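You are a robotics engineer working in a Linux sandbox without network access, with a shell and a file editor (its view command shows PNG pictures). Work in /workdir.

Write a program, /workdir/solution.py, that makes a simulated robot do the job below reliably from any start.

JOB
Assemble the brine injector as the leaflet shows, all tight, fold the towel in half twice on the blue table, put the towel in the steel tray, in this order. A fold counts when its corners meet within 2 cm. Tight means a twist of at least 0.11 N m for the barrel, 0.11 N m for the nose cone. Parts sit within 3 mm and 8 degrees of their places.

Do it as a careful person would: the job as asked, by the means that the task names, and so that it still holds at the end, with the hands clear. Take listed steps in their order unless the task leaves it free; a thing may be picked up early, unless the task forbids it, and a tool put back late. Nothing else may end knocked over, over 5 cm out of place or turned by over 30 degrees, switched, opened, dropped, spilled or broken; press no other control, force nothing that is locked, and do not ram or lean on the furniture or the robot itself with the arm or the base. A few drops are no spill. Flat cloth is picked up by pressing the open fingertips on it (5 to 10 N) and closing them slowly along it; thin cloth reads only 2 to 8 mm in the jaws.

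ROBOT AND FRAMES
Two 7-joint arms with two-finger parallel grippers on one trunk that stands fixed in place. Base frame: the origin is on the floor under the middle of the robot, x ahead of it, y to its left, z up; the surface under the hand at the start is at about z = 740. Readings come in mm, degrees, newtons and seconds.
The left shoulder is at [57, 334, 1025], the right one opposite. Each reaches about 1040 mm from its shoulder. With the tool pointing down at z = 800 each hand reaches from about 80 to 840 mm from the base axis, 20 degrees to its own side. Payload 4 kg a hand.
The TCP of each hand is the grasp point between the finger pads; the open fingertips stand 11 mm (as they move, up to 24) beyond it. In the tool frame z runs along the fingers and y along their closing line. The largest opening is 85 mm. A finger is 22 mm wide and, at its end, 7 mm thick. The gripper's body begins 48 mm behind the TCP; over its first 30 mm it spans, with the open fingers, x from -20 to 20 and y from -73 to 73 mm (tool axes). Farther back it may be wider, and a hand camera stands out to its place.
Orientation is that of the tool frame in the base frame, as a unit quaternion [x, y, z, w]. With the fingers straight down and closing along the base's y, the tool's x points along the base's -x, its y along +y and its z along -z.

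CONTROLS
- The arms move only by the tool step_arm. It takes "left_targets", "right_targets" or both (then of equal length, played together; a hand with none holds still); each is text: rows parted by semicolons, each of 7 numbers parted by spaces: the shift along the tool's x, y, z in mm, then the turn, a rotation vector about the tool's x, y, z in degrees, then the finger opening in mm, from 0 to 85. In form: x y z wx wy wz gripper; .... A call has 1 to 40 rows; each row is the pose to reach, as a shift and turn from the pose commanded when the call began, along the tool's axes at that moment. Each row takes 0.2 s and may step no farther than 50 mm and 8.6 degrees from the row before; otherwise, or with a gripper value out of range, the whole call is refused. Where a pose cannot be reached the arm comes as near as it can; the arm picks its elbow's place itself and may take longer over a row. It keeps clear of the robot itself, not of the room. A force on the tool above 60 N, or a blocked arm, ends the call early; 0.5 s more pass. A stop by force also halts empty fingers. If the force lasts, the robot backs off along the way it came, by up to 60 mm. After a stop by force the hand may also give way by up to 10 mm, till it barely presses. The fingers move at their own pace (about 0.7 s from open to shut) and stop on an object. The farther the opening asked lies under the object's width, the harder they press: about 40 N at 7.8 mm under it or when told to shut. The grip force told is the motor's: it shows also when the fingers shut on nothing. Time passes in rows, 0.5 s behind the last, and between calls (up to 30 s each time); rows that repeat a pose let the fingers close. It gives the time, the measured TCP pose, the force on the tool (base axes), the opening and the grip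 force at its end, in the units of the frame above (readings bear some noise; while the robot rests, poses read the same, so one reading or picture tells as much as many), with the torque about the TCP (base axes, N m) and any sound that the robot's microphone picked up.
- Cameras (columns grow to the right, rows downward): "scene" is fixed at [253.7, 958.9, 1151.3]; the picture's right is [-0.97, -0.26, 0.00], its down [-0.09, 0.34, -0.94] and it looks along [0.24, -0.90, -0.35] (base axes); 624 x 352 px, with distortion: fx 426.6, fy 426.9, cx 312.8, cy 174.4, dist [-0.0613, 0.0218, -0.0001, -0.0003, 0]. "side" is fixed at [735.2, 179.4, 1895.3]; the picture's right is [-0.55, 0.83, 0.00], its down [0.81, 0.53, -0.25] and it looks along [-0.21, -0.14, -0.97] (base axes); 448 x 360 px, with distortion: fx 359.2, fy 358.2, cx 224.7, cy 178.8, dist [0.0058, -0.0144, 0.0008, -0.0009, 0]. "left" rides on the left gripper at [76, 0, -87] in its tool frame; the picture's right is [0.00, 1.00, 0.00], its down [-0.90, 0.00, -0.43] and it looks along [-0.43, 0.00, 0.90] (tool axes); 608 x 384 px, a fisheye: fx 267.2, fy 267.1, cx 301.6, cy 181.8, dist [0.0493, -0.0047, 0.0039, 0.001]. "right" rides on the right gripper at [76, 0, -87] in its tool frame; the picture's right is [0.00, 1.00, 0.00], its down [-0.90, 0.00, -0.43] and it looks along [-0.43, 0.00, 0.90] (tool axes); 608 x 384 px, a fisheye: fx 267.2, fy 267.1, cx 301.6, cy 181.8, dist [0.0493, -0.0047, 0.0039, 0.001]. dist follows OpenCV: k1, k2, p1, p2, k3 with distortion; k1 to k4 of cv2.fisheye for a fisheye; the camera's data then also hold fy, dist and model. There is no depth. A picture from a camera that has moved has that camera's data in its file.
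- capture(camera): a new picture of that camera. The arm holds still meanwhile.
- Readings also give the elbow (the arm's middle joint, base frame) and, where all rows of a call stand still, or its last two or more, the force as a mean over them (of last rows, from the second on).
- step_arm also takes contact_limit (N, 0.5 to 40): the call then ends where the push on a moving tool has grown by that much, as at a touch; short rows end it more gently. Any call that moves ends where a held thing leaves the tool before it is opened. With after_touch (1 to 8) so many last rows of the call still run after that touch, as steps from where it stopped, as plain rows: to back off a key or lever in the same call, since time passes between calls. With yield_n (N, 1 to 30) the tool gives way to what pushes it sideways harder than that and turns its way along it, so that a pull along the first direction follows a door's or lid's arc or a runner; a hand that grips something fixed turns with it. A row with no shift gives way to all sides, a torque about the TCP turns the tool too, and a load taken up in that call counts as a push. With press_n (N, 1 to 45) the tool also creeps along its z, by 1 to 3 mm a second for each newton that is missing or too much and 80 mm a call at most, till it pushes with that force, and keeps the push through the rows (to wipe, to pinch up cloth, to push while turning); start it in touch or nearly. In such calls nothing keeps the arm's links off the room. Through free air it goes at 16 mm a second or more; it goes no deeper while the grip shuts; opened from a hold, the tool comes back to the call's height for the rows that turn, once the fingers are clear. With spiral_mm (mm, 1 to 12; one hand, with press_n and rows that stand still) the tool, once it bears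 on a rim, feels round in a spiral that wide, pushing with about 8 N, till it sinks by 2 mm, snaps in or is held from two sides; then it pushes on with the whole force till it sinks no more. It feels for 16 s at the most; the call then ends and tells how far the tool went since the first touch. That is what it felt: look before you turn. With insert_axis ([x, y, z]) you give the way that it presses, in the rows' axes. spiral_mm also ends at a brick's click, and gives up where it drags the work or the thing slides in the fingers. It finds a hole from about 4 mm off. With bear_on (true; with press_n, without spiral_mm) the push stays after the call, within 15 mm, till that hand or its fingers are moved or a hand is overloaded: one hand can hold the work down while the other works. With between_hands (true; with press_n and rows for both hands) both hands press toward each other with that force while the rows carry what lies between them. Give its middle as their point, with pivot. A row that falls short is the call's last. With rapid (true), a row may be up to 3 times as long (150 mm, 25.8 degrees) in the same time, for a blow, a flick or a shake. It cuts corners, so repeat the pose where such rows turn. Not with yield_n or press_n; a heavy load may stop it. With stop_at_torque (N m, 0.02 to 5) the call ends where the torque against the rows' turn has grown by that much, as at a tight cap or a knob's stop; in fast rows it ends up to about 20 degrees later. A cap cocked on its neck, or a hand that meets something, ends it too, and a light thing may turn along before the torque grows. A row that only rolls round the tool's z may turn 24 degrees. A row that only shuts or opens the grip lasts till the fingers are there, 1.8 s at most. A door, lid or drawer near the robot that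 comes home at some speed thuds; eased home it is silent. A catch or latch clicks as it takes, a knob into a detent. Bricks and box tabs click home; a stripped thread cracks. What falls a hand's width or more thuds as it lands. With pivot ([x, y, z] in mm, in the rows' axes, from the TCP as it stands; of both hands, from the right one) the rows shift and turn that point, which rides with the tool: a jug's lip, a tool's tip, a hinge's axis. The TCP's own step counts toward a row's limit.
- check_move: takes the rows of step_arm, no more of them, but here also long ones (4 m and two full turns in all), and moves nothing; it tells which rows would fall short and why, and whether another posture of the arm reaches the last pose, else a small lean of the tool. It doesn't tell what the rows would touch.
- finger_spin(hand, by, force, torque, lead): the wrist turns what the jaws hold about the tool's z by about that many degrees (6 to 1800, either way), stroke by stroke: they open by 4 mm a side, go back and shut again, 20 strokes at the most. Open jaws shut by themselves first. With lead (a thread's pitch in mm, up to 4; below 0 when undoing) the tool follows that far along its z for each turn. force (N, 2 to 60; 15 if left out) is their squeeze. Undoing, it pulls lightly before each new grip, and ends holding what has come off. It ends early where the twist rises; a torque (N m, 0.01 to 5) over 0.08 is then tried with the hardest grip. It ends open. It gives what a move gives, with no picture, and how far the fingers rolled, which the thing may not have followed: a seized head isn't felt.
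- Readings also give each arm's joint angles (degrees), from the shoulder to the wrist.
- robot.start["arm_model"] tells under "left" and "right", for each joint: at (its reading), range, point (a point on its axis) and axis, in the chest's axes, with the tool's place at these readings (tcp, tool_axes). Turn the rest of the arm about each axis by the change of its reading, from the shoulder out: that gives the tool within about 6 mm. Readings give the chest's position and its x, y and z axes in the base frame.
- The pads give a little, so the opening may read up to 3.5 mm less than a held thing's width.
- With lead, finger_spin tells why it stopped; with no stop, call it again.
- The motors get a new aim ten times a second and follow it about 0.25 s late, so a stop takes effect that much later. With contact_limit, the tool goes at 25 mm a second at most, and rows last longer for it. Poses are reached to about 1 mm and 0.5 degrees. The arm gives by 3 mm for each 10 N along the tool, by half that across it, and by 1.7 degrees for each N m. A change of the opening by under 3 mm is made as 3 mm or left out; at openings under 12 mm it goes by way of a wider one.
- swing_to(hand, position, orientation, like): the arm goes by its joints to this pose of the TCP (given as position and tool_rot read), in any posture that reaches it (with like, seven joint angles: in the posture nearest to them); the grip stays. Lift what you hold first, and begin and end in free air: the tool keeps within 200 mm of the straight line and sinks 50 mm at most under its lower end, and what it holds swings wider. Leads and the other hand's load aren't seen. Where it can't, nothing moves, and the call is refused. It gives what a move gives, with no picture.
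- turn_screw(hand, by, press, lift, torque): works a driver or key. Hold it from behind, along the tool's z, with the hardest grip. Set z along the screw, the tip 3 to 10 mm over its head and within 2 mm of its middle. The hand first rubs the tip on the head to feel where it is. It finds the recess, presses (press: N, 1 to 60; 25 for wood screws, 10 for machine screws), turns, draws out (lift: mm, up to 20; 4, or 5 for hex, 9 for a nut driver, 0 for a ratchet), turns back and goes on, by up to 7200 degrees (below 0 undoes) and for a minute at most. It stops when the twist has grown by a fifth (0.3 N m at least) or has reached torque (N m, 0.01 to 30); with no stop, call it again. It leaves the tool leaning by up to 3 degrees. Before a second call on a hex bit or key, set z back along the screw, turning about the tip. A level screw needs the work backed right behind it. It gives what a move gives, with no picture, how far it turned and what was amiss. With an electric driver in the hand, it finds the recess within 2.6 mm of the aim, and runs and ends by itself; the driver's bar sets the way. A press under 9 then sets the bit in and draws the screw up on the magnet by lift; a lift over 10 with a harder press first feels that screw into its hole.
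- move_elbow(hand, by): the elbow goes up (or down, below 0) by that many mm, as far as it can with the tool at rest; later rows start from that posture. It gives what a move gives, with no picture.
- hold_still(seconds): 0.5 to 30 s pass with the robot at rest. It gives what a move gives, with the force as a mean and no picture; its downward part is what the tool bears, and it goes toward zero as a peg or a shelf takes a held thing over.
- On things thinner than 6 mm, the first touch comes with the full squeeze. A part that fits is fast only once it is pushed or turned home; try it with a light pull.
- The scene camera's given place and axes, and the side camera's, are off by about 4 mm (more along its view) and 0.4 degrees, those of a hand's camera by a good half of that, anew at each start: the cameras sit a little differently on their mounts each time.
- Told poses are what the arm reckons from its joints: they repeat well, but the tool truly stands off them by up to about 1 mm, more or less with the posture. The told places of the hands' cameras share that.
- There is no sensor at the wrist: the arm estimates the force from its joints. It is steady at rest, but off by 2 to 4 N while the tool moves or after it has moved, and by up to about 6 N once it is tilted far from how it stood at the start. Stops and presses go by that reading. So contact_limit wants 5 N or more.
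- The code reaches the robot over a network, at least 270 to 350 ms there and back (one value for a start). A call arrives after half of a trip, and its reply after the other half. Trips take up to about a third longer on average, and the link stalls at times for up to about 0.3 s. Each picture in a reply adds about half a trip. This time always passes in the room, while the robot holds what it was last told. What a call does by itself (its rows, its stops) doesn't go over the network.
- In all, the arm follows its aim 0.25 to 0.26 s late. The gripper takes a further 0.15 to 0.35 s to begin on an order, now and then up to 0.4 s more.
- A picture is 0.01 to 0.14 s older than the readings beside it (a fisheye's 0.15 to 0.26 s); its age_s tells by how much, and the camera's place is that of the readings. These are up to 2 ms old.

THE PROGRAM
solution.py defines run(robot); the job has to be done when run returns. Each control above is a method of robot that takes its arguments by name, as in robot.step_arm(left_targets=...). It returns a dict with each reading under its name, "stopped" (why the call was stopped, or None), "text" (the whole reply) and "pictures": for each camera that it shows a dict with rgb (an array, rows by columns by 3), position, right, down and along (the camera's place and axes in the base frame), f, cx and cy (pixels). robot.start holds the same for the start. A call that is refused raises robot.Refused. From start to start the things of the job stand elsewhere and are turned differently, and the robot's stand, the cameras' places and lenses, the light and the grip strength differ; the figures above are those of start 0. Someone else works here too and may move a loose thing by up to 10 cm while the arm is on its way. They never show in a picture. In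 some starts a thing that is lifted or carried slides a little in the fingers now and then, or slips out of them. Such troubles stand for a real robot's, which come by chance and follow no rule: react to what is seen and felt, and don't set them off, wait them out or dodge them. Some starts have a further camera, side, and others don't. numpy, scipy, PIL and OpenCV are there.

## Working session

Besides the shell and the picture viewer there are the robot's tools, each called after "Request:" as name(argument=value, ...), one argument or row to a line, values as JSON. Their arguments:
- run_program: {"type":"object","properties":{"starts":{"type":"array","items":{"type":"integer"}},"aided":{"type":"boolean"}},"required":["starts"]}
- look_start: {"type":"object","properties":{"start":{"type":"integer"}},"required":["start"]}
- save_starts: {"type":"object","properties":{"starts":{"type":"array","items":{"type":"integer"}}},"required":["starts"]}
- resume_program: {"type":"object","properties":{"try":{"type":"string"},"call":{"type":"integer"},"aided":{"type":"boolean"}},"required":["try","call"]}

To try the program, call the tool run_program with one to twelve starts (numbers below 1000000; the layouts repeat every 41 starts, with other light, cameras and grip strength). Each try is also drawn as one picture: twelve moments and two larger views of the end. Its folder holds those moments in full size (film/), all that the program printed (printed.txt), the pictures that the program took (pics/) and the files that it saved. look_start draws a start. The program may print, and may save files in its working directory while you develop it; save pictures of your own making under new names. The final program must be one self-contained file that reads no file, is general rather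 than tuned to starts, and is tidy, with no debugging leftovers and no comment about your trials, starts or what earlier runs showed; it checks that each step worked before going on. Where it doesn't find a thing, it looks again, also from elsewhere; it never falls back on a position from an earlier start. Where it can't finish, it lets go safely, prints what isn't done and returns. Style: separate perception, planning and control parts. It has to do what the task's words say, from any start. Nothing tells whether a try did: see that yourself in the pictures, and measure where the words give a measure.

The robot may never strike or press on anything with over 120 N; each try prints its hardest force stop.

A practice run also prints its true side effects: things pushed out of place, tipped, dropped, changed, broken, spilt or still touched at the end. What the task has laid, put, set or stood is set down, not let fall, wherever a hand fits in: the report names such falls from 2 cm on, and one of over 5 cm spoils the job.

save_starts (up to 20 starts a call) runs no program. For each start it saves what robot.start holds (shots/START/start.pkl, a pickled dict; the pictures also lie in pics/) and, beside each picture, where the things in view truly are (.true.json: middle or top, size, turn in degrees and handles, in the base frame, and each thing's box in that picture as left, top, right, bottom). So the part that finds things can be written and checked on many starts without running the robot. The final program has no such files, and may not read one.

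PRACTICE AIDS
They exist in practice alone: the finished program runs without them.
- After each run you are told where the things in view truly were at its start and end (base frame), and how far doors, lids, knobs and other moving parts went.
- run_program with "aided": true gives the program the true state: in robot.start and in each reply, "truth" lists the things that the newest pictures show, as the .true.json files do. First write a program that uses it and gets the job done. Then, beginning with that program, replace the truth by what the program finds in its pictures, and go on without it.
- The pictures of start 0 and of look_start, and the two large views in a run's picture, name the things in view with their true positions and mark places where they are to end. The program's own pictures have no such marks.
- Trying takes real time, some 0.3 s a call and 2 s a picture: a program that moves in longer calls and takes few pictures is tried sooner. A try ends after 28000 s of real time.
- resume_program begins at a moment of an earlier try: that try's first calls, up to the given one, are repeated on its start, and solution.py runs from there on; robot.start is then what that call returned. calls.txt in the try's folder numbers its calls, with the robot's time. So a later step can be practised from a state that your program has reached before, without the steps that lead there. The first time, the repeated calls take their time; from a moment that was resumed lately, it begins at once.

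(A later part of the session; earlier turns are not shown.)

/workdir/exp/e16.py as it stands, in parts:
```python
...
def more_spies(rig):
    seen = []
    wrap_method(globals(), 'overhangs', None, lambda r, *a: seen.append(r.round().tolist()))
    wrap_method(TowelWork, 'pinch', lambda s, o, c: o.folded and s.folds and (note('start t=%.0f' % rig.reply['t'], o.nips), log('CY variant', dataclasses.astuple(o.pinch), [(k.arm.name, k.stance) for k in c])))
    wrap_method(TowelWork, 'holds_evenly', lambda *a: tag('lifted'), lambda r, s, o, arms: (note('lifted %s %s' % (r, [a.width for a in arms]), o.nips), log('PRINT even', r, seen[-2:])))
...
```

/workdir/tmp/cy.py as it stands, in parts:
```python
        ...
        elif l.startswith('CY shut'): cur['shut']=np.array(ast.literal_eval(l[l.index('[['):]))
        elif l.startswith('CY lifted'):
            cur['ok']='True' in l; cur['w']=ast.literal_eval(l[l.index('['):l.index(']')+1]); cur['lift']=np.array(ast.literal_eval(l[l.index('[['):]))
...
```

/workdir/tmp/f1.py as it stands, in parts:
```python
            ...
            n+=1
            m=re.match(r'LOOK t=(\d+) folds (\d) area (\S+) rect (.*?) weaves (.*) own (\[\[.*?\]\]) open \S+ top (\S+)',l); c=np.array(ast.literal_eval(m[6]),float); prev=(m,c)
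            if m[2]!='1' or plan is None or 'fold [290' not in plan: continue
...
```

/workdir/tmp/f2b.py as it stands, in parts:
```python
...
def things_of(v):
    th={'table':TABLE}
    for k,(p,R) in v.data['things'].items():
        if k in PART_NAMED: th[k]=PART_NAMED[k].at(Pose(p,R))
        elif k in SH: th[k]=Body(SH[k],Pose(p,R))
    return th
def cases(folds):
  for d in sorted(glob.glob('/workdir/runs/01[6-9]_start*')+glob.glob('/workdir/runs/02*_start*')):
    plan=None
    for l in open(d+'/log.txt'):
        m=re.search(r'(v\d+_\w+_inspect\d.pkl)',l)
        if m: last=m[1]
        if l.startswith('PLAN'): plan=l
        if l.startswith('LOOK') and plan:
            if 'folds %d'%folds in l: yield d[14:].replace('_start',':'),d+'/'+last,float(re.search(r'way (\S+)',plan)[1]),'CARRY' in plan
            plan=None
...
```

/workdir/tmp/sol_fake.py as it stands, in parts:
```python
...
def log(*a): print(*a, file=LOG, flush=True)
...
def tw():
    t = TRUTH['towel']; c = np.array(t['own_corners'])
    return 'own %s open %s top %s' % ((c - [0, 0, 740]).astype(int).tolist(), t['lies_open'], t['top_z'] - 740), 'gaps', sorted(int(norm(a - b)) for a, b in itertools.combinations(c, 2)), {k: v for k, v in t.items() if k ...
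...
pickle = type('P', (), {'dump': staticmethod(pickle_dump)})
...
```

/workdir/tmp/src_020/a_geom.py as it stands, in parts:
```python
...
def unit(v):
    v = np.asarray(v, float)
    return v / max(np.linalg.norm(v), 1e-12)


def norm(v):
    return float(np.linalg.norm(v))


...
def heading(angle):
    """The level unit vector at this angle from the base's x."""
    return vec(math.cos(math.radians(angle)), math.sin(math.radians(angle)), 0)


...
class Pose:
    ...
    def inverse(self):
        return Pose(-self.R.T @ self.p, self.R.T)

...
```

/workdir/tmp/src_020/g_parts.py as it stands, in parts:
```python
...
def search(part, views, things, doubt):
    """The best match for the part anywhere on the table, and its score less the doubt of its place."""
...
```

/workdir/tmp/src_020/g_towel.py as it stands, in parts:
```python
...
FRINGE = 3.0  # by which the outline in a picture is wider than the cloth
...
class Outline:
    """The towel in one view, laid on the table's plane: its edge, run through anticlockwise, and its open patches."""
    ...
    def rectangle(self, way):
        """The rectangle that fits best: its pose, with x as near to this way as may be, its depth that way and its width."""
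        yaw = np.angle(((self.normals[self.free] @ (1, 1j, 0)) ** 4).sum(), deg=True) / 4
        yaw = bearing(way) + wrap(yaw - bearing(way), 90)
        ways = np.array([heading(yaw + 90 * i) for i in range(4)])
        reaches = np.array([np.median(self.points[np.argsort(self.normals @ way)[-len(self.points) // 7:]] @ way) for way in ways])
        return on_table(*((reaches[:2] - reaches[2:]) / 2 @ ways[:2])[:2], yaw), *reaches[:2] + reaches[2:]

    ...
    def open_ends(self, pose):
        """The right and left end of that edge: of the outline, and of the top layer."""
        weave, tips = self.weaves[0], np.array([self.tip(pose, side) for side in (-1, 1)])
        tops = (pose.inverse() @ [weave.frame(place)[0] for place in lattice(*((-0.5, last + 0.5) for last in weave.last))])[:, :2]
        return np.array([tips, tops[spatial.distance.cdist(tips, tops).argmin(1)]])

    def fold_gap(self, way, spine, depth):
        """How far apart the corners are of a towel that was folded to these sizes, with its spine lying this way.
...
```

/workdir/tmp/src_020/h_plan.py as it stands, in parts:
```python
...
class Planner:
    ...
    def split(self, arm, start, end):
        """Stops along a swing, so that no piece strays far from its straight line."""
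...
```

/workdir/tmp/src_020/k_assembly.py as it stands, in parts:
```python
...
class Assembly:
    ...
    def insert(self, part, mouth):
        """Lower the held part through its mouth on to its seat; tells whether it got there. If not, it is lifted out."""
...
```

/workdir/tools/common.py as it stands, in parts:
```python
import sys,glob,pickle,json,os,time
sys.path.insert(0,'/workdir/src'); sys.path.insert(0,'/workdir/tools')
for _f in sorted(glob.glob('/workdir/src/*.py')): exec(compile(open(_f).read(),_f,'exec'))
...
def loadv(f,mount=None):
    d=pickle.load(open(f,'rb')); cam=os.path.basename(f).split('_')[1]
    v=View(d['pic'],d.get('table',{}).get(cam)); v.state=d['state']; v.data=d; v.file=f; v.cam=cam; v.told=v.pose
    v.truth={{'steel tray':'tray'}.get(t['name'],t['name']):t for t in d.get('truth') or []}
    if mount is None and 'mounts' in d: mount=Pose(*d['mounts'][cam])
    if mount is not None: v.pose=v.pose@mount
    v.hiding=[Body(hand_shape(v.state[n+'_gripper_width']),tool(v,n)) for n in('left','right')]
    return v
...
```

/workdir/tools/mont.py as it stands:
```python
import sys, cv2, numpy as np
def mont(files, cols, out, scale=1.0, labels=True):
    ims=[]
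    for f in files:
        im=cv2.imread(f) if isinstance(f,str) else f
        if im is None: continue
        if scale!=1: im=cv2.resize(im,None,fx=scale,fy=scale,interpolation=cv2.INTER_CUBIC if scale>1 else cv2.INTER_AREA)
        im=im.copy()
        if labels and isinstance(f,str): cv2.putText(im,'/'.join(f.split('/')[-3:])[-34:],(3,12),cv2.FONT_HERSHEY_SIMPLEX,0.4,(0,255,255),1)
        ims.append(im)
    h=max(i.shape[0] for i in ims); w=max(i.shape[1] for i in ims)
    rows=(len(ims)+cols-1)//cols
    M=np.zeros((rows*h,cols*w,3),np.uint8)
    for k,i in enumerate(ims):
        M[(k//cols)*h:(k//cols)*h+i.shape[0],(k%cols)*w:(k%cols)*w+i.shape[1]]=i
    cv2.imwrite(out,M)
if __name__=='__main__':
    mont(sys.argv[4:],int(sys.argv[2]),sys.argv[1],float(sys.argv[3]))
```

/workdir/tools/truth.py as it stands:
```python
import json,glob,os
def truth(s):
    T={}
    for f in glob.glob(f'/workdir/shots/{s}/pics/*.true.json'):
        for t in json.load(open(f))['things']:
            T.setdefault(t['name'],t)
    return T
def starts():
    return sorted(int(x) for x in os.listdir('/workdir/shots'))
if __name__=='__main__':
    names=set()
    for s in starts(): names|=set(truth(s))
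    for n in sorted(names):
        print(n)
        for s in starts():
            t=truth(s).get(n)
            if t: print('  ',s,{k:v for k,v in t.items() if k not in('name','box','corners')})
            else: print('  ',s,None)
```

View /workdir/tmp/a.png

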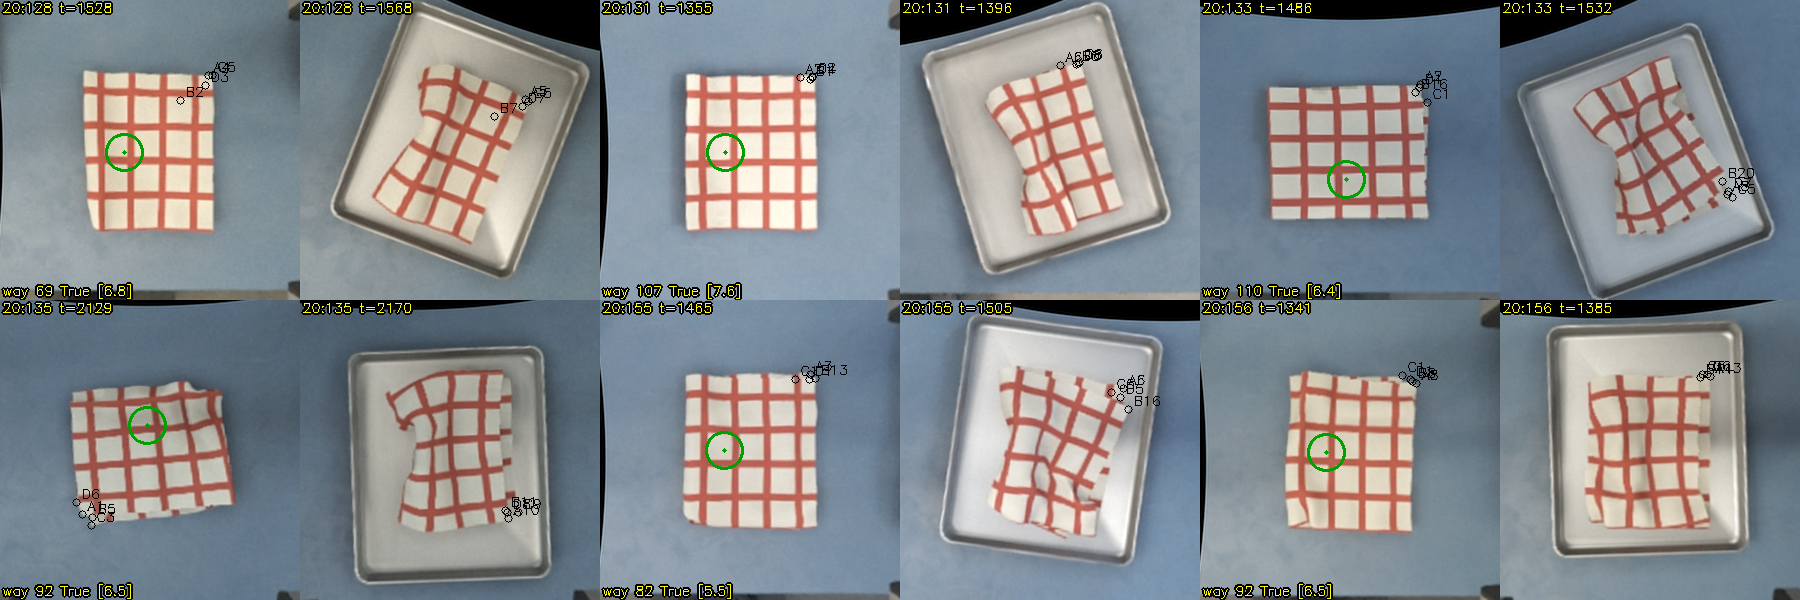

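```bash
cd /workdir && cat > tmp/f3.py <<'E'
import sys; sys.path.insert(0,'/workdir/tools')
from common import *
import re,ast
for d in sorted(glob.glob('/workdir/runs/01[6-9]_start*')+glob.glob('/workdir/runs/02*_start*')):
    plan=None; prev=None; lifted=''; state=None
    for l in open(d+'/log.txt'):
        m=re.search(r'(v\d+_\w+_inspect\d.pkl)',l)
        if m: last=m[1]
        if l.startswith('PLAN'): plan=l; lifted=None; var=''
        if l.startswith('CY lifted'): lifted=np.array(ast.literal_eval(l[l.index('[['):]),float)
        if l.startswith('CY variant'): var=l[10:].strip()
        if l.startswith('LOOK'):
            folds=int(re.search(r'folds (\d)',l)[1])
            if folds==2 and plan and prev:
                c0=np.array(pickle.load(open(d+'/'+prev,'rb'))['truth'] and loadv(d+'/'+prev).truth['towel']['own_corners'],float)
                c1=np.array(loadv(d+'/'+last).truth['towel']['own_corners'],float)
                way=heading(float(re.search(r'way (\S+)',plan)[1])); nips=np.array(ast.literal_eval(plan.split('nips ')[1].strip()),float)[:,:2]
                if len(nips)==2 and 'CARRY' not in plan:
                    out=unit(np.cross(np.r_[nips[1]-nips[0],0],Z)); mid=np.r_[nips.mean(0),0]
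                    a=(c0-mid)@out; b=(c0-mid)@np.cross(Z,out); sg=np.sign(b.mean())
                    fr=np.argsort(-a)[:2]; bk=np.argsort(-a)[2:]
                    # top layer of fold 1: the higher sum
                    pairs=[(0,1),(1,2),(2,3),(3,0),(0,2),(1,3)]
                    hems=[(i,j) for i in fr for j in bk if (i-j)%4 in (1,3)]
                    if len(hems)!=2: hems=[(fr[0],bk[0]),(fr[1],bk[1])]
                    hems.sort(key=lambda h:c0[list(h),2].sum()); (fb,bb),(ft,bt)=hems
                    order=[bt,bb,fb,ft]
                    state=order,sg
                    f=lambda v:' '.join('%4.0f'%x for x in v)
                    L=-(c1@way)[order]; S=(c1@np.cross(Z,way))[order]*sg
                    print(d[14:].replace('_start',':').ljust(8),'len0',f(np.abs(a[order])-145),'side0',f(b[order]*sg-np.mean(b*sg)),'| lift',f(np.abs(lifted[order,0])-np.abs(lifted[:,0]).mean()) if lifted is not None else ' '*19,'| len',f(L-L.mean()),'side',f(S-S.mean()),'z',f(c1[order,2]-740),'dz0 %.0f'%(c0[[ft,bt],2].sum()-c0[[fb,bb],2].sum()),'g%.0f'%max(norm((p-q)[:2]) for p in c1 for q in c1),re.sub(r'[\s\']','',var)[:30])
                elif state:
                    order,sg=state; L=-(c1@way)[order]; S=(c1@np.cross(Z,way))[order]*sg
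                    print('   stow'.ljust(8),' '*79,'| len',f(L-L.mean()),'side',f(S-S.mean()),'z',f(c1[order,2]-744),'g%.0f'%max(norm((p-q)[:2]) for p in c1 for q in c1))
            prev=last; plan=None
E
python tmp/f3.py
```

```text
017:12   len0    4   -4    5    1 side0   -0    4    5   -8 | lift                     | len   14    4  -14   -2 side   -7    2   14   -8 z    7    6    1    1 dz0 1 g35 
   stow                                                                                  | len    8    1   -5   -5 side   -4    5    5   -6 z    5    7    1    2 g15
017:18   len0    0   -4    8    7 side0    3   -6    0    3 | lift                     | len   -7   -9   18   -2 side    4  -10   -2    8 z   11    9    1    1 dz0 3 g28 
   stow                                                                                  | len  -15  -20    7   27 side   12    3   12  -27 z    9    8    1    1 g58
017:2    len0   -1   -5    7    8 side0    3   -4   -4    6 | lift                     | len  -15   59  -34   -9 side   62  -57  -63   59 z    5    1    1    1 dz0 6 g140 
017:22   len0    1   -6   14   -8 side0    2    3    2   -6 | lift                     | len   -6   -8   21   -6 side    2    2   -8    2 z    8    6    1    5 dz0 0 g31 
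   stow                                                                                  | len   -6  -10   20   -4 side   -2    0   -3    5 z   10    6    1    5 g30
017:32   len0    2    4    1    3 side0   -2   -1    2    1 | lift                     | len    1   16   -4  -13 side   -3   -6    3    6 z    5    1    2    1 dz0 3 g31 
   stow                                                                                  | len    2   11   -9   -4 side   -9    3    5    1 z    5    1    3    1 g20
017:38   len0   -4    1    7    6 side0   -4    0    3    1 | lift                     | len   -2    1    8   -8 side   -7    6   -3    3 z    6    1    1    1 dz0 4 g17 
   stow                                                                                  | len    1   -1   -2    2 side  -10    7    2    1 z    6    3    2    1 g16
017:40   len0    3   -9   11    0 side0   -8    9   -1    0 | lift                     | len    2   -1   12  -13 side  -14   -2    5   10 z   15    8    1    1 dz0 16 g28 
   stow                                                                                  | len   -8   -8   15    1 side   -7    5    8   -6 z   20    9    1    1 g28
017:48   len0   -0    3    4    4 side0   -0   -0   -1    2 | lift                     | len    2    5    0   -7 side   -3   -0   -0    4 z    4    1    1    1 dz0 4 g13 
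   stow                                                                                  | len    1   -0    0   -1 side  -16    3    5    8 z    5    4    1    1 g24
017:63   len0   -1   -7   11    6 side0    1   -0   -1    1 | lift                     | len   -9   -9   19   -1 side    3   -0   -4    2 z   14   11    1    1 dz0 5 g29 
017:7    len0    0   -4    5    8 side0    2   -0   -3    1 | lift                     | len   -8   -5   19   -4 side   -2   -5   -1    9 z   13    4    1    1 dz0 11 g27 
   stow                                                                                  | len   -9   -9   20   -2 side   -1   -2   -1    4 z   13    4    1    1 g29
017:79   len0   -2    1    6    3 side0    2    2    4   -8 | lift                     | len   -6    7    7   -7 side   -1   -5    1    5 z   10    7    1    1 dz0 22 g17 
   stow                                                                                  | len   -7    2    1    3 side   -6   -3    4    5 z   10    9    3    1 g15
018:12   len0    1   -6    5    3 side0    1    0    7   -9 | lift                     | len    6   -4   10  -10 side   -6   -9   11    5 z    9    5    1    1 dz0 14 g24 
018:40   len0    0    3    2    4 side0    0   -1    0    0 | lift                     | len   -1    3    2   -4 side    4    2   -4   -2 z    8    7    1    1 dz0 2 g9 
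   stow                                                                                  | len   -2   -1    2    1 side    3    3   -3   -3 z   11   10    3    1 g7
   stow                                                                                  | len   -1   -4    1    5 side    2    4   -0   -6 z    4    2   -3   -3 g13
   stow                                                                                  | len   -3   -4    2    5 side    2    4   -2   -4 z   10    8    1    1 g12
   stow                                                                                  | len   -4   -6    1    8 side    6    8    0  -14 z    8    6   -3   -3 g27
018:53   len0   -1    2    3    5 side0    4    2   -5   -0 | lift                     | len   -4    6    4   -6 side    2    1   -6    3 z   11    6    4    7 dz0 6 g13 
   stow                                                                                  | len   -8    5    4   -2 side    2    1   -4    2 z   10    6    4    4 g13
   stow                                                                                  | len   -9    3    5    0 side    0    2   -2    0 z    4    0   -1   -2 g14
019:0    len0    1   -5   10    7 side0    1    2   -2   -0 | lift  -12  -15   17    9 | len   -7   -6   14   -2 side    7    5  -11   -2 z    5    1    6    2 dz0 1 g28 (80,10,0.0,False,20,6.0,0.0)[(
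019:16   len0   -1   -3   11    7 side0    1   -4    1    3 | lift  -13  -13   15   10 | len  -21   44   -8  -16 side   41  -60  -24   44 z    3    1    2    1 dz0 1 g120 (80,10,0.0,False,20,6.0,0.0)[(
019:28   len0   -2   -4    8    7 side0   -1   -0    1    0 | lift  -14  -14   20    9 | len  -10  -12   30   -7 side    0   -2   -7    9 z    8    5    1    1 dz0 5 g42 (80,10,0.0,False,20,6.0,0.0)[(
019:6    len0   -2   -1    6   -9 side0   -0   -3    8   -4 | lift  -12  -10   19    2 | len   -6   -2   21  -12 side    4    2    2   -8 z   16    8    6    1 dz0 24 g34 (80,10,0.0,False,20,6.0,0.0)[(
020:128  len0    5  -16    6  -26 side0   13  -11   10  -13 | lift    5   -4   15  -15 | len   12    5    8  -24 side   10   -1   10  -18 z    5    3    4    2 dz0 3 g46 (72,10,0.0,False,20,3,4,0.0)[(
   stow                                                                                  | len   10    5    6  -21 side    9    1   11  -21 z    1    3    1    3 g43
020:131  len0    3    5    0    0 side0    1    0    1   -2 | lift    1    3   -2   -3 | len    3    4    2  -10 side   -0    2   -2    1 z    4    2    1    2 dz0 3 g14 (72,10,0.0,False,20,3,4,0.0)[(
   stow                                                                                  | len    5    7    3  -15 side   -2   -0   -1    3 z    4    2    1    2 g22
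020:133  len0   -3    7    1   -0 side0   -4    1    2    1 | lift   -2    6    2   -6 | len   -4   10    6  -12 side   -8    0   -1    9 z   16    2    1    1 dz0 13 g23 (72,10,0.0,False,20,3,4,0.0)[(
   stow                                                                                  | len   -4   -1    1    3 side  -14    4    1   10 z   16    4    3    1 g25
020:135  len0    2    6   -3   -1 side0    5   -6   -1    3 | lift    1    9   -5   -6 | len    2   14   -4  -12 side    6  -14   -0    8 z    7    2    2    1 dz0 9 g34 (72,10,0.0,False,20,3,4,0.0)[(
020:135  len0    4    1    5    2 side0    0   -3   -1    3 | lift   -1   -4    8   -2 | len    0    2   12  -15 side    4   -8   -7   10 z    1    5    3    6 dz0 1 g32 (72,10,0.0,False,20,3,4,0.0)[(
   stow                                                                                  | len   -2   -5   10   -2 side    5   -4   -0   -1 z    6    7    5    4 g15
020:141  len0   -0   10   -5    4 side0    3   -2   -2    1 | lift    1   16  -10   -6 | len   -2   16   -2  -11 side    1   -6   -2    7 z   16    4    1    2 dz0 2 g29 (72,10,0.0,False,20,3,4,0.0)[(
020:155  len0    1   -1    3   -1 side0   -1    4    1   -4 | lift    1    1    2   -3 | len    7    3    3  -14 side   -2    4   -0   -2 z   13    3    1    1 dz0 13 g21 (72,10,0.0,False,20,3,4,0.0)[(
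   stow                                                                                  | len    9    2    0  -11 side  -14   10    0    3 z   12    2    1    1 g26
020:156  len0    2    3    3    4 side0    2   -1   -1    0 | lift   -4   -1    2    3 | len    2    6    1   -9 side   -2   -5    1    6 z    8    8    1    1 dz0 5 g19 (72,10,0.0,False,20,3,4,0.0)[(
   stow                                                                                  | len   -7    5    3   -2 side   -3   -2    2    2 z   10    9    2    1 g12
```

```bash
cd /workdir && cat > tmp/f4.py <<'E'
import numpy as np
T={'131':([3,4,2,-10],[0,2,-2,1]),'133':([-4,10,6,-12],[-8,0,-1,9]),'135a':([2,14,-4,-12],[6,-14,0,8]),'135b':([0,2,12,-15],[4,-8,-7,10]),'141':([-2,16,-2,-11],[1,-6,-2,7]),'155':([7,3,3,-14],[-2,4,0,-2]),'156':([2,6,1,-9],[-2,-5,1,6])}
S={'131':([5,7,3,-15],[-2,0,-1,3]),'133':([-4,-1,1,3],[-14,4,1,10]),'135b':([-2,-5,10,-2],[5,-4,0,-1]),'155':([9,2,0,-11],[-14,10,0,3]),'156':([-7,5,3,-2],[-3,-2,2,2])}
for D in (T,S):
  for d in range(7):
    out=[]
    for k,(l,s) in D.items():
        p=np.c_[np.array(l)+d*np.array([-1,-1,1,1]),s]; out.append(np.linalg.norm(p[:,None]-p,axis=-1).max())
    print(d,np.round(out),round(np.mean(out),1))
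E
python tmp/f4.py; cat tmp/f1.py; python tmp/f1.py | tail -70
```

```text
0 [14. 24. 34. 32. 30. 21. 19.] 24.8
1 [12. 22. 33. 32. 28. 19. 17.] 23.3
2 [12. 21. 31. 32. 26. 17. 16.] 22.2
3 [12. 21. 30. 32. 25. 17. 14.] 21.5
4 [12. 21. 28. 32. 23. 17. 13.] 20.9
5 [12. 21. 27. 32. 21. 17. 12.] 20.5
6 [12. 23. 26. 32. 20. 17. 11.] 20.3
0 [22. 25. 16. 26. 12.] 20.2
1 [20. 26. 17. 25. 13.] 20.3
2 [18. 26. 19. 25. 15.] 20.8
3 [18. 27. 21. 25. 17.] 21.8
4 [18. 28. 23. 25. 19.] 22.8
5 [18. 29. 25. 25. 21.] 23.8
6 [18. 31. 27. 25. 23.] 24.8
import sys,re,ast,glob,numpy as np
for d in sorted(glob.glob('runs/01[6789]_start*')):
    L=open(d+'/log.txt').read().split('\n'); plan=None; prev=None; pplan=None; n=-1
    for l in L:
        if l.startswith('PLAN'): pplan=plan or pplan; plan=l; before=prev
        if l.startswith('LOOK'):
            n+=1
            m=re.match(r'LOOK t=(\d+) folds (\d) area (\S+) rect (.*?) weaves (.*) own (\[\[.*?\]\]) open \S+ top (\S+)',l); c=np.array(ast.literal_eval(m[6]),float); prev=(m,c)
            if m[2]!='1' or plan is None or 'fold [290' not in plan: continue
            g=sorted(np.linalg.norm((a-b)[:2]) for i,a in enumerate(c) for b in c[:i])
            bm,b=before; w=ast.literal_eval(bm[5])[0]
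            e=sorted(np.linalg.norm((b-np.roll(b,1,0))[:,:2],axis=1))
            print(d[5:].replace('_start',':'),n,'prev',(re.search(r'lean \S+ (\S+)',pplan) or [0,0])[1],'cost',re.search(r'optcost (\S+)',plan)[1],'area',bm[3],'weave',w[0],w[1],'sides',np.int32(e),'z',np.int32(b[:,2]),'| true %.0f %.0f seen %s top %s'%(g[0],g[1],m[4].split()[-1],m[7]))
            pplan=plan; plan=None
016:22 6 prev FLIP cost -20.0 area 0.88 weave 40 [6, 7] sides [229 284 292 296] z [1 2 3 1] | true 5 17 seen 7 top 27.0
017:12 4 prev - cost -14.9 area 0.89 weave 44 [7, 7] sides [221 286 289 291] z [1 1 3 1] | true 9 14 seen 11 top 22.0
017:18 4 prev - cost -25.0 area 0.96 weave 49 [7, 7] sides [289 290 293 296] z [5 1 1 3] | true 3 10 seen 12 top 14.0
017:2 3 prev - cost -22.6 area 0.89 weave 50 [8, 7] sides [285 292 316 351] z [  1  -1 -56   1] | true 8 10 seen 10 top 17.0
017:22 8 prev - cost 17.4 area 0.90 weave 47 [8, 7] sides [214 298 298 343] z [1 3 3 1] | true 7 23 seen 12 top 19.0
017:32 7 prev - cost -21.5 area 0.98 weave 50 [8, 7] sides [292 293 296 297] z [4 1 1 8] | true 2 2 seen 11 top 7.0
017:38 6 prev - cost -21.1 area 0.97 weave 50 [8, 7] sides [283 295 296 308] z [ 6 16 11  4] | true 2 6 seen 10 top 11.0
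017:40 5 prev SPREAD cost 16.6 area 0.95 weave 48 [8, 7] sides [259 277 343 351] z [18  1  1  5] | true 11 21 seen 17 top 15.0
017:48 5 prev - cost -24.4 area 0.96 weave 49 [7, 7] sides [286 295 298 298] z [14  1  3 19] | true 3 3 seen 10 top 9.0
017:63 4 prev - cost -24.3 area 0.95 weave 49 [7, 7] sides [293 297 297 298] z [8 1 1 8] | true 25 38 seen 32 top 15.0
017:63 10 prev - cost -18.5 area 0.92 weave 50 [8, 7] sides [275 285 294 294] z [1 9 4 1] | true 5 6 seen 10 top 16.0
017:7 4 prev - cost -24.4 area 0.96 weave 49 [7, 7] sides [289 295 296 297] z [5 4 1 3] | true 4 5 seen 12 top 10.0
017:79 5 prev - cost -8.3 area 0.93 weave 45 [7, 7] sides [279 287 296 305] z [ 2  1  1 13] | true 3 11 seen 6 top 21.0
018:12 4 prev - cost -18.6 area 0.93 weave 46 [7, 7] sides [263 294 295 295] z [ 1 10  2  1] | true 28 44 seen 40 top 33.0
018:12 9 prev - cost -23.7 area 0.95 weave 49 [7, 7] sides [288 289 292 293] z [10  5  1  3] | true 7 16 seen 18 top 16.0
018:22 4 prev - cost -23.9 area 0.94 weave 53 [8, 7] sides [285 296 296 298] z [ 6  1  1 16] | true 3 3 seen 7 top 13.0
018:38 4 prev - cost -22.0 area 0.94 weave 51 [8, 7] sides [288 289 292 301] z [3 1 1 4] | true 1 1 seen 7 top 21.0
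018:40 3 prev - cost -12.7 area 0.92 weave 45 [7, 7] sides [245 246 288 296] z [1 2 6 1] | true 2 3 seen 7 top 9.0
018:48 5 prev - cost -24.4 area 0.95 weave 49 [7, 7] sides [290 291 293 298] z [11  1  1  6] | true 1 6 seen 8 top 10.0
018:53 5 prev - cost -23.0 area 0.95 weave 48 [7, 7] sides [284 288 292 297] z [16  9  6 10] | true 4 5 seen 9 top 18.0
018:59 4 prev - cost -12.9 area 0.94 weave 43 [7, 7] sides [265 286 289 295] z [4 2 1 3] | true 30 53 seen 33 top 22.0
018:59 10 prev - cost -14.1 area 0.95 weave 42 [6, 7] sides [289 291 294 295] z [1 6 5 1] | true 16 34 seen 30 top 17.0
018:63 3 prev - cost -22.3 area 0.92 weave 50 [8, 7] sides [288 293 296 297] z [ 1 12  3  1] | true 4 13 seen 15 top 18.0
018:7 5 prev - cost -8.1 area 0.93 weave 49 [8, 7] sides [208 289 290 307] z [ 1  1 13  1] | true 5 10 seen 16 top 18.0
018:79 3 prev - cost -24.4 area 0.95 weave 49 [7, 7] sides [291 292 296 297] z [1 7 3 1] | true 2 8 seen 9 top 13.0
019:0 6 prev - cost -15.2 area 0.94 weave 46 [8, 7] sides [266 282 292 294] z [6 7 3 5] | true 4 6 seen 12 top 16.0
019:16 3 prev - cost -22.8 area 0.93 weave 48 [7, 7] sides [285 296 296 297] z [ 1 18  3  1] | true 4 5 seen 8 top 14.0
019:16 9 prev - cost -12.8 area 0.92 weave 47 [8, 7] sides [209 290 291 318] z [37  6  1  3] | true 17 23 seen 6 top 15.0
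019:28 4 prev - cost -16.3 area 0.93 weave 42 [6, 7] sides [287 293 294 296] z [3 1 1 3] | true 1 2 seen 6 top 11.0
019:29 4 prev - cost -16.8 area 0.99 weave 55 [8, 7] sides [287 288 321 329] z [-2  1  3 17] | true 31 37 seen 128 top 23.0
019:38 7 prev SPREAD cost -24.1 area 1.01 weave 54 [8, 7] sides [275 292 350 352] z [1 6 1 1] | true 2 7 seen 8 top 15.0
019:38 12 prev - cost -21.1 area 0.94 weave 49 [7, 7] sides [288 289 292 293] z [11 18  9 10] | true 7 9 seen 14 top 17.0
019:40 3 prev - cost -24.3 area 0.96 weave 49 [7, 7] sides [293 294 296 299] z [1 9 3 1] | true 1 3 seen 9 top 7.0
019:6 4 prev - cost -23.3 area 0.89 weave 49 [7, 7] sides [271 275 285 293] z [5 1 1 3] | true 3 19 seen 6 top 15.0
019:79 6 prev - cost -16.4 area 0.91 weave 45 [7, 7] sides [257 285 289 294] z [ 1  5 18  1] | true 4 5 seen 5 top 13.0
019:81 4 prev - cost -24.3 area 0.96 weave 49 [7, 7] sides [291 296 297 298] z [11  2  1  5] | true 1 6 seen 7 top 9.0
019:81 10 prev - cost -18.4 area 0.95 weave 47 [7, 7] sides [274 276 290 295] z [ 1 11  3  4] | true 14 21 seen 14 top 22.0
```

```bash
cd /workdir && cat > tmp/f5.py <<'E'
import sys; sys.path.insert(0,'/workdir/tmp'); sys.path.insert(0,'/workdir/tools')
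from f2b import *
from multiprocessing import Pool
def one(case):
    name,f,way,stow=case
    v=loadv(f); th=things_of(v); c=np.array(v.truth['towel']['own_corners'],float)
    o=Outline(v,th,np.array(v.truth['towel']['centre'],float)); g=sorted(norm((a-b)[:2]) for a,b in itertools.combinations(c,2))
    if not o.weaves: return None
    est=o.fold_gap(heading(way),290,175)
    if est>22: return (est,'%s est %.0f true %.0f'%(name,est,g[1]))
    pose,deep,wide=o.rectangle(heading(way)); tips,tops=o.open_ends(pose); cc=pose.inverse()@c; cc=cc[np.lexsort((cc[:,2],cc[:,1]>0))]
    return est,' '.join(map(str,[name.ljust(8),'stow'*stow,'est %.0f true %.0f %.0f'%(est,g[0],g[1]),'deep %.0f wide %.0f'%(deep,wide),'span %.0f'%(np.ptp(tips[:,1])-290),'dp',(deep/2-FRINGE-tips[:,0]-175).round(),'unc',(tops-tips)[0].round(),(tops-tips)[1].round(),'| corners',' '.join('%d,%d,%d'%tuple(x) for x in (cc-np.pad(tips[[0,0,1,1]],((0,0),(0,1))))),f[-24:-18]]))
with Pool(4) as p:
    for r in sorted(filter(None,p.map(one,list(cases(1))))): print(r[1])
E
python tmp/f5.py
```

```text
019:79    est 5 true 4 5 deep 181 wide 300 span 5 dp [ 0. -1.] unc [ 2. -4.] [3. 0.] | corners 0,0,1 5,0,11 -2,-2,4 0,0,5 /v016_
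019:16    est 6 true 17 23 deep 182 wide 299 span 6 dp [0. 1.] unc [1. 3.] [-1.  1.] | corners 5,16,1 8,0,3 17,-15,1 1,0,8 /v101_
019:6     est 6 true 3 19 deep 181 wide 301 span 6 dp [-1.  0.] unc [-0.  6.] [ 2. -0.] | corners 0,1,1 11,16,13 9,0,2 6,0,14 /v089_
019:28    est 6 true 1 2 deep 181 wide 300 span 6 dp [-0. -1.] unc [3. 4.] [ 2. -0.] | corners -2,0,1 -1,1,3 -1,-1,1 0,0,4 /v082_
017:79    est 6 true 3 11 deep 181 wide 300 span 6 dp [-2. -1.] unc [1. 1.] [ 3. -2.] | corners 0,-2,3 1,0,5 0,-1,1 10,-4,21 /v015_
020:155   est 6 true 5 6 deep 182 wide 301 span 5 dp [ 2. -1.] unc [4. 2.] [ 6. -1.] | corners 1,0,4 6,4,7 0,-2,1 5,0,11 /v102_
018:40    est 6 true 2 3 deep 181 wide 300 span 6 dp [ 1. -2.] unc [ 2. -0.] [-1. -1.] | corners 0,4,5 0,2,7 0,3,4 0,0,4 /v009_
020:131   est 7 true 2 3 deep 179 wide 299 span 6 dp [-1. -2.] unc [-0.  1.] [ 1. -2.] | corners 1,2,1 4,2,3 0,1,1 0,0,2 /v086_
016:22    est 7 true 5 17 deep 178 wide 299 span 4 dp [-8. -3.] unc [1. 1.] [ 4. -2.] | corners 3,-2,1 0,0,3 -1,0,7 15,0,18 /v015_
019:81    est 7 true 1 6 deep 181 wide 301 span 6 dp [-0.  1.] unc [1. 1.] [ 5. -1.] | corners 0,0,1 0,0,3 1,-4,1 4,0,7 /v011_
018:22    est 7 true 3 3 deep 181 wide 301 span 7 dp [-0.  1.] unc [1. 4.] [ 3. -2.] | corners 0,0,1 0,2,3 -1,0,4 1,0,13 /v011_
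020:135   est 7 true 4 5 deep 179 wide 300 span 7 dp [-0. -8.] unc [1. 3.] [-0. -1.] | corners 5,2,1 2,0,2 5,1,1 1,-1,1 /v119_
018:38    est 7 true 1 1 deep 182 wide 303 span 6 dp [-2.  2.] unc [2. 3.] [ 1. -2.] | corners 0,0,1 1,0,3 7,-7,11 8,-8,21 /v012_
020:156   est 8 true 1 3 deep 182 wide 301 span 8 dp [ 0. -2.] unc [0. 2.] [-0. -0.] | corners 0,0,1 -1,0,5 0,-1,5 -3,-2,6 /v092_
019:38    est 8 true 2 7 deep 181 wide 302 span 8 dp [ 0. -0.] unc [4. 0.] [ 0. -5.] | corners 0,1,3 0,0,5 5,0,7 0,-4,11 /v018_
018:48    est 8 true 1 6 deep 182 wide 303 span 8 dp [1. 1.] unc [0. 1.] [0. 2.] | corners 5,5,1 1,1,2 1,-1,1 2,0,9 /v014_
019:16    est 8 true 4 5 deep 183 wide 300 span 8 dp [ 1. -1.] unc [-0. -1.] [ 1. -2.] | corners 6,2,1 1,0,2 0,2,3 -1,-1,3 /v084_
019:40    est 9 true 1 3 deep 182 wide 301 span 8 dp [ 2. -0.] unc [2. 1.] [ 0. -2.] | corners 0,5,3 0,4,5 0,2,4 0,0,4 /v009_
020:133   est 9 true 1 11 deep 184 wide 303 span 7 dp [2. 2.] unc [2. 0.] [ 1. -1.] | corners 2,-2,1 7,7,12 0,-2,1 1,-3,3 /v096_
018:79    est 9 true 2 8 deep 182 wide 301 span 8 dp [ 2. -0.] unc [1. 1.] [ 3. -4.] | corners 0,2,3 0,0,4 -1,0,6 4,-5,13 /v010_
018:53    est 9 true 4 5 deep 183 wide 302 span 9 dp [2. 0.] unc [-2.  1.] [ 1. -1.] | corners 5,3,1 10,5,1 3,1,1 1,-1,7 /v014_
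017:48    est 10 true 3 3 deep 181 wide 303 span 10 dp [ 1. -0.] unc [-0.  0.] [-0. -2.] | corners 3,3,6 0,3,8 0,0,1 0,-2,3 /v014_
017:2     est 10 true 8 10 deep 185 wide 301 span 7 dp [3. 2.] unc [2. 2.] [ 2. -2.] | corners 7,3,1 0,0,6 6,0,1 -3,0,2 /v009_
017:38    est 10 true 2 6 deep 182 wide 304 span 10 dp [0. 1.] unc [1. 2.] [ 1. -1.] | corners 0,0,1 4,4,3 -1,-2,1 0,-3,3 /v015_
020:135   est 10 true 4 12 deep 184 wide 301 span 6 dp [4. 2.] unc [3. 5.] [ 1. -1.] | corners 14,-1,1 3,2,4 7,-5,1 3,-2,7 /v091_
017:63    est 10 true 5 6 deep 181 wide 301 span 10 dp [ 0. -3.] unc [3. 2.] [ 3. -5.] | corners 1,7,7 0,1,10 2,1,3 0,-3,5 /v024_
017:32    est 11 true 2 2 deep 184 wide 304 span 10 dp [1. 2.] unc [-0.  0.] [ 1. -2.] | corners 0,8,1 1,6,2 3,3,1 4,1,3 /v017_
017:12    est 11 true 9 14 deep 183 wide 300 span 8 dp [-4. -6.] unc [ 4. -0.] [ 2. -8.] | corners 3,0,1 16,4,1 4,-5,5 8,2,6 /v012_
019:0     est 11 true 4 6 deep 183 wide 302 span 11 dp [1. 2.] unc [0. 4.] [ 2. -2.] | corners 5,0,1 3,2,1 1,-6,1 2,0,2 /v082_
017:7     est 12 true 4 5 deep 183 wide 303 span 10 dp [2. 3.] unc [1. 3.] [ 1. -4.] | corners 4,3,1 0,0,3 3,-4,1 1,0,10 /v012_
017:18    est 12 true 3 10 deep 183 wide 303 span 10 dp [1. 3.] unc [-0.  2.] [ 2. -2.] | corners 3,0,1 0,1,2 10,-5,7 1,-1,9 /v012_
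017:22    est 12 true 7 23 deep 182 wide 300 span 12 dp [-1. -3.] unc [0. 1.] [ 4. -8.] | corners 0,6,2 1,0,3 10,-19,2 3,2,3 /v019_
020:128   est 12 true 32 39 deep 183 wide 304 span 11 dp [-2.  3.] unc [-2.  7.] [-1.  1.] | corners 2,1,1 25,32,4 0,0,1 25,-19,1 /v100_
020:141   est 13 true 9 11 deep 181 wide 304 span 13 dp [-0. -0.] unc [2. 1.] [ 3. -7.] | corners 0,1,2 4,10,2 4,2,7 0,-7,9 /v106_
020:141   est 13 true 4 55 deep 184 wide 305 span 11 dp [3. 0.] unc [ 2. -0.] [-2. -6.] | corners 3,5,1 1,2,2 0,0,1 28,-47,19 /v134_
019:81    est 14 true 14 21 deep 179 wide 304 span 13 dp [-2. -4.] unc [ 2. -0.] [  3. -11.] | corners -1,13,2 0,0,4 19,0,6 1,-10,8 /v058_
019:38    est 14 true 7 9 deep 180 wide 305 span 14 dp [-2. -1.] unc [1. 6.] [ 1. -1.] | corners 7,0,1 2,6,1 3,-7,1 0,-1,4 /v040_
018:63    est 15 true 4 13 deep 181 wide 299 span 6 dp [-0. -1.] unc [1. 2.] [15.  1.] | corners 0,-1,2 0,2,5 12,1,3 0,-1,5 /v009_
020:127   est 16 true 9 64 deep 183 wide 303 span 16 dp [-0. -1.] unc [1. 0.] [  2. -12.] | corners 0,7,1 38,58,1 0,0,1 0,-8,4 /v105_
018:7     est 16 true 5 10 deep 182 wide 300 span 7 dp [-1. -5.] unc [1. 2.] [  7. -15.] | corners 0,3,1 4,0,3 2,2,2 3,-7,3 /v014_
017:40    est 17 true 11 21 deep 179 wide 303 span 16 dp [-4. -3.] unc [ 1. 13.] [17.  1.] | corners 1,3,3 0,14,9 0,-8,1 17,2,11 /v013_
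020:135   est 17 true 11 18 deep 179 wide 307 span 17 dp [-2. -5.] unc [-1.  1.] [  2. -11.] | corners 4,2,1 4,13,1 16,1,1 7,-13,1 /v111_
018:12    est 18 true 7 16 deep 180 wide 299 span 8 dp [-1. -3.] unc [18.  5.] [1. 0.] | corners 3,4,5 19,6,13 1,-4,1 0,2,7 /v024_
020:135 est 25 true 35
020:141 est 27 true 32
018:59 est 30 true 34
018:59 est 32 true 53
017:63 est 33 true 38
018:12 est 42 true 44
019:29 est 129 true 37
016:22 est inf true 14
018:22 est inf true 12
018:22 est inf true 7
018:22 est inf true 9
018:38 est inf true 10
018:38 est inf true 14
018:38 est inf true 5
018:48 est inf true 6
018:48 est inf true 6
018:48 est inf true 6
018:63 est inf true 10
018:63 est inf true 12
018:63 est inf true 13
018:63 est inf true 20
018:7 est inf true 7
018:7 est inf true 7
018:79 est inf true 8
018:79 est inf true 8
018:79 est inf true 9
019:40 est inf true 5
020:141 est inf true 57
020:141 est inf true 59
```

```bash
cd /workdir && cat tools/common.py | head -60; grep -h "CARRY" runs/01[5-9]_start*/log.txt runs/020_start*/log.txt | grep PLAN | cut -c1-230 | head -40; python - <<'E'
import glob,json
for d in sorted(glob.glob('/workdir/shots/*'),key=lambda s:int(s.split('/')[-1]))[:41]:
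    for f in glob.glob(d+'/**/*scene*.true.json',recursive=True)[:1]:
        j=json.load(open(f)); j=j if isinstance(j,list) else j.get('things',j)
        print(d.split('/')[-1],[(t['centre'][:2],t.get('yaw')) for t in j if 'tray' in t['name']],end='; ')
E
```

```text
import sys,glob,pickle,json,os,time
sys.path.insert(0,'/workdir/src'); sys.path.insert(0,'/workdir/tools')
for _f in sorted(glob.glob('/workdir/src/*.py')): exec(compile(open(_f).read(),_f,'exec'))
from mont import mont
from truth import truth,starts
np.set_printoptions(precision=2,suppress=True,linewidth=170)
I=Pose(np.zeros(3))
def tool(v,n): return Pose(v.state[n+'_position'],Rotation.from_quat(v.state[n+'_tool_rot']).as_matrix())
def loadv(f,mount=None):
    d=pickle.load(open(f,'rb')); cam=os.path.basename(f).split('_')[1]
    v=View(d['pic'],d.get('table',{}).get(cam)); v.state=d['state']; v.data=d; v.file=f; v.cam=cam; v.told=v.pose
    v.truth={{'steel tray':'tray'}.get(t['name'],t['name']):t for t in d.get('truth') or []}
    if mount is None and 'mounts' in d: mount=Pose(*d['mounts'][cam])
    if mount is not None: v.pose=v.pose@mount
    v.hiding=[Body(hand_shape(v.state[n+'_gripper_width']),tool(v,n)) for n in('left','right')]
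    return v
def files(run,s,tag='*',cam='*'): return sorted(glob.glob('/workdir/runs/%03d_start%d/v*_%s_%s.pkl'%(run,s,cam,tag.replace(' ','-'))))
def runstarts(run): return sorted(int(d.split('start')[1]) for d in glob.glob('/workdir/runs/%03d_start*'%run))
def start_views(s,run=None):
    st=pickle.load(open(f'/workdir/shots/{s}/start.pkl' if run is None else '/workdir/runs/%03d_start%d/start.pkl'%(run,s),'rb'))
    class Rb: start=st
    rig=Rig(Rb)
    return rig,[rig.view(a,st['pictures'][a.name]) for a in rig.arms]
def rectify(v,origin,ax,ay,w,h,s):
    gx,gy=np.meshgrid(np.arange(int(w*s))/s,np.arange(int(h*s))/s)
    P=origin+gx[...,None]*ax+gy[...,None]*ay
    uv=v.project(P).astype(np.float32)
    return cv2.remap(v.rgb,uv[...,0],uv[...,1],cv2.INTER_LANCZOS4)
def save(f,rgb): cv2.imwrite(f,np.ascontiguousarray(rgb[:,:,::-1]))
def grid(im,s,x0,y0,step=20):
    im=np.ascontiguousarray(im)
    for x in range(int(np.ceil(x0/step))*step,int(x0+im.shape[1]/s),step):
        cv2.line(im,(int((x-x0)*s),0),(int((x-x0)*s),im.shape[0]),(0,255,0),1); cv2.putText(im,str(x),(int((x-x0)*s)+2,10),0,0.4,(255,255,0))
    for y in range(int(np.ceil(y0/step))*step,int(y0+im.shape[0]/s),step):
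        cv2.line(im,(0,int((y-y0)*s)),(im.shape[1],int((y-y0)*s)),(0,255,0),1); cv2.putText(im,str(y),(2,int((y-y0)*s)-2),0,0.4,(255,255,0))
    return im
def gam(im,g=0.6): return (255*(im/255.)**g).astype(np.uint8)
def label(im,t,y=12):
    im=np.ascontiguousarray(im); cv2.putText(im,str(t),(2,y),0,0.45,(0,0,0),3); cv2.putText(im,str(t),(2,y),0,0.45,(0,255,255),1); return im
def crop(v,p,half,size,g=0.75):
    """BGR crop round a 3D point, half = mm"""
    c=v.project(p); h=half*v.focal[0]/norm(p-v.pose.p)
    gx,gy=np.meshgrid(*[np.linspace(-h,h,size)]*2)
    return np.ascontiguousarray(gam(cv2.remap(v.rgb,np.float32(gx+c[0]),np.float32(gy+c[1]),cv2.INTER_CUBIC),g)[:,:,::-1])
def draw(v,bodies,p,half,size,g=0.75):
    im=crop(v,p,half,size,g); c=v.project(p); h=half*v.focal[0]/norm(p-v.pose.p)
    for b in bodies:
        pts,_,_=outline(b.shape,b.pose,v.pose.p,(),half/25)
        for q in (v.project(pts)-c+h)*(size-1)/(2*h):
            x,y=q.round().astype(int)
            if 0<=x<size and 0<=y<size: im[y:y+2,x:x+2]=(0,255,0)
    return im
def overlay(s,scale=4,pad=14,size=None):
    pts=s.project(s.body.pose@s.local)
    if len(pts)==0: return np.zeros((50,50,3),np.uint8)
    lo=np.maximum(pts.min(0)-pad,0).astype(int); hi=(pts.max(0)+pad).astype(int)
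    crop=gam(s.view.rgb,0.75)[lo[1]:hi[1],lo[0]:hi[0],::-1]
    if size: scale=size/max(crop.shape[:2])
    im=cv2.resize(crop,None,fx=scale,fy=scale,interpolation=cv2.INTER_CUBIC)
    for p,e,t in zip(pts,s.edges,s.trust):
PLAN 0.2s optcost 1.4 fold [] span 0 drop 64 lean 0 CARRY front 87 way 2 [('right', 2.8, [385.0, -85.0, 764.0], 0)] nips [[385.0, -85.0]]
PLAN 0.2s optcost 1.6 fold [] span 0 drop 77 lean 0 CARRY front 91 way -171 [('right', 2.5, [507.0, -18.0, 764.0], 0)] nips [[507.0, -18.0]]
PLAN 0.1s optcost 1.3 fold [] span 0 drop 67 lean 0 CARRY front -87 way -15 [('right', 2.5, [546.0, -135.0, 764.0], 0)] nips [[546.0, -135.0]]
PLAN 0.1s optcost 1.8 fold [] span 0 drop 73 lean 0 CARRY front 87 way -7 [('right', 2.5, [542.0, -52.0, 764.0], 0)] nips [[542.0, -52.0]]
PLAN 0.1s optcost 1.8 fold [] span 0 drop 65 lean 0 CARRY front -93 way -161 [('right', 2.4, [519.0, -169.0, 764.0], 0)] nips [[519.0, -169.0]]
PLAN 0.2s optcost 1.7 fold [] span 0 drop 74 lean 0 CARRY front 89 way -12 [('right', 2.4, [546.0, -50.0, 764.0], 0)] nips [[546.0, -50.0]]
PLAN 0.1s optcost 1.1 fold [] span 0 drop 65 lean 0 CARRY front 88 way 155 [('right', 2.5, [541.0, 52.0, 764.0], 0)] nips [[541.0, 52.0]]
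PLAN 0.2s optcost 4.5 fold [] span 0 drop 77 lean 0 CARRY front -89 way -105 [('right', 2.5, [551.0, -160.0, 764.0], 0)] nips [[551.0, -160.0]]
PLAN 0.1s optcost 1.1 fold [] span 0 drop 84 lean 0 CARRY front 91 way 155 [('right', 2.5, [541.0, 57.0, 764.0], 0)] nips [[541.0, 57.0]]
PLAN 0.1s optcost 1.2 fold [] span 0 drop 71 lean 0 CARRY front -89 way -161 [('right', 2.4, [527.0, -171.0, 764.0], 0)] nips [[527.0, -171.0]]
PLAN 0.1s optcost 0.2 fold [] span 0 drop 64 lean 0 CARRY front 90 way 78 [('right', 2.6, [533.0, -41.0, 764.0], 0)] nips [[533.0, -41.0]]
PLAN 0.1s optcost 0.2 fold [] span 0 drop 47 lean 0 CARRY front 82 way 90 [('right', 2.5, [572.0, -330.0, 774.0], 0)] nips [[572.0, -330.0]]
PLAN 0.1s optcost 0.3 fold [] span 0 drop 45 lean 0 CARRY front 93 way 78 [('right', 2.0, [549.0, -68.0, 764.0], 0)] nips [[549.0, -68.0]]
PLAN 0.1s optcost 0.1 fold [] span 0 drop 41 lean 0 CARRY front 83 way 90 [('right', 3.7, [565.0, -324.0, 776.0], 14)] nips [[571.0, -325.0]]
PLAN 0.1s optcost 0.7 fold [] span 0 drop 47 lean 0 CARRY front 119 way 78 [('right', 2.0, [510.0, -24.0, 764.0], 0)] nips [[510.0, -24.0]]
PLAN 0.1s optcost 0.0 fold [] span 0 drop 69 lean 0 CARRY front 90 way 92 [('right', 2.4, [401.0, -87.0, 764.0], 0)] nips [[401.0, -87.0]]
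PLAN 0.1s optcost 1.4 fold [] span 0 drop 63 lean 0 CARRY front 95 way 180 [('right', 2.6, [452.0, -453.0, 774.0], 0)] nips [[452.0, -453.0]]
PLAN 0.2s optcost 1.4 fold [] span 0 drop 54 lean 0 CARRY front -175 way -88 [('right', 2.1, [399.0, -122.0, 764.0], 0)] nips [[399.0, -122.0]]
PLAN 0.2s optcost 3.6 fold [] span 0 drop 64 lean 0 CARRY front 90 way 69 [('right', 2.7, [392.0, -81.0, 764.0], 0)] nips [[392.0, -81.0]]
PLAN 0.1s optcost 0.3 fold [] span 0 drop 66 lean 0 CARRY front 90 way 107 [('right', 2.6, [523.0, -34.0, 764.0], 0)] nips [[523.0, -34.0]]
PLAN 0.2s optcost 1.2 fold [] span 0 drop 70 lean 0 CARRY front -179 way 110 [('right', 3.0, [512.0, -82.0, 764.0], 0)] nips [[512.0, -82.0]]
PLAN 0.1s optcost 4.3 fold [] span 0 drop 69 lean 0 CARRY front 6 way 92 [('right', 2.5, [426.0, -171.0, 764.0], 0)] nips [[426.0, -171.0]]
PLAN 0.2s optcost 4.1 fold [] span 0 drop 67 lean 0 CARRY front 90 way 82 [('right', 2.6, [548.0, -52.0, 764.0], 0)] nips [[548.0, -52.0]]
PLAN 0.1s optcost 0.1 fold [] span 0 drop 61 lean 0 CARRY front 88 way 92 [('right', 2.4, [447.0, -51.0, 764.0], 0)] nips [[447.0, -51.0]]Traceback (most recent call last):
  File "<stdin>", line 5, in <module>
KeyError: 'centre'
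```

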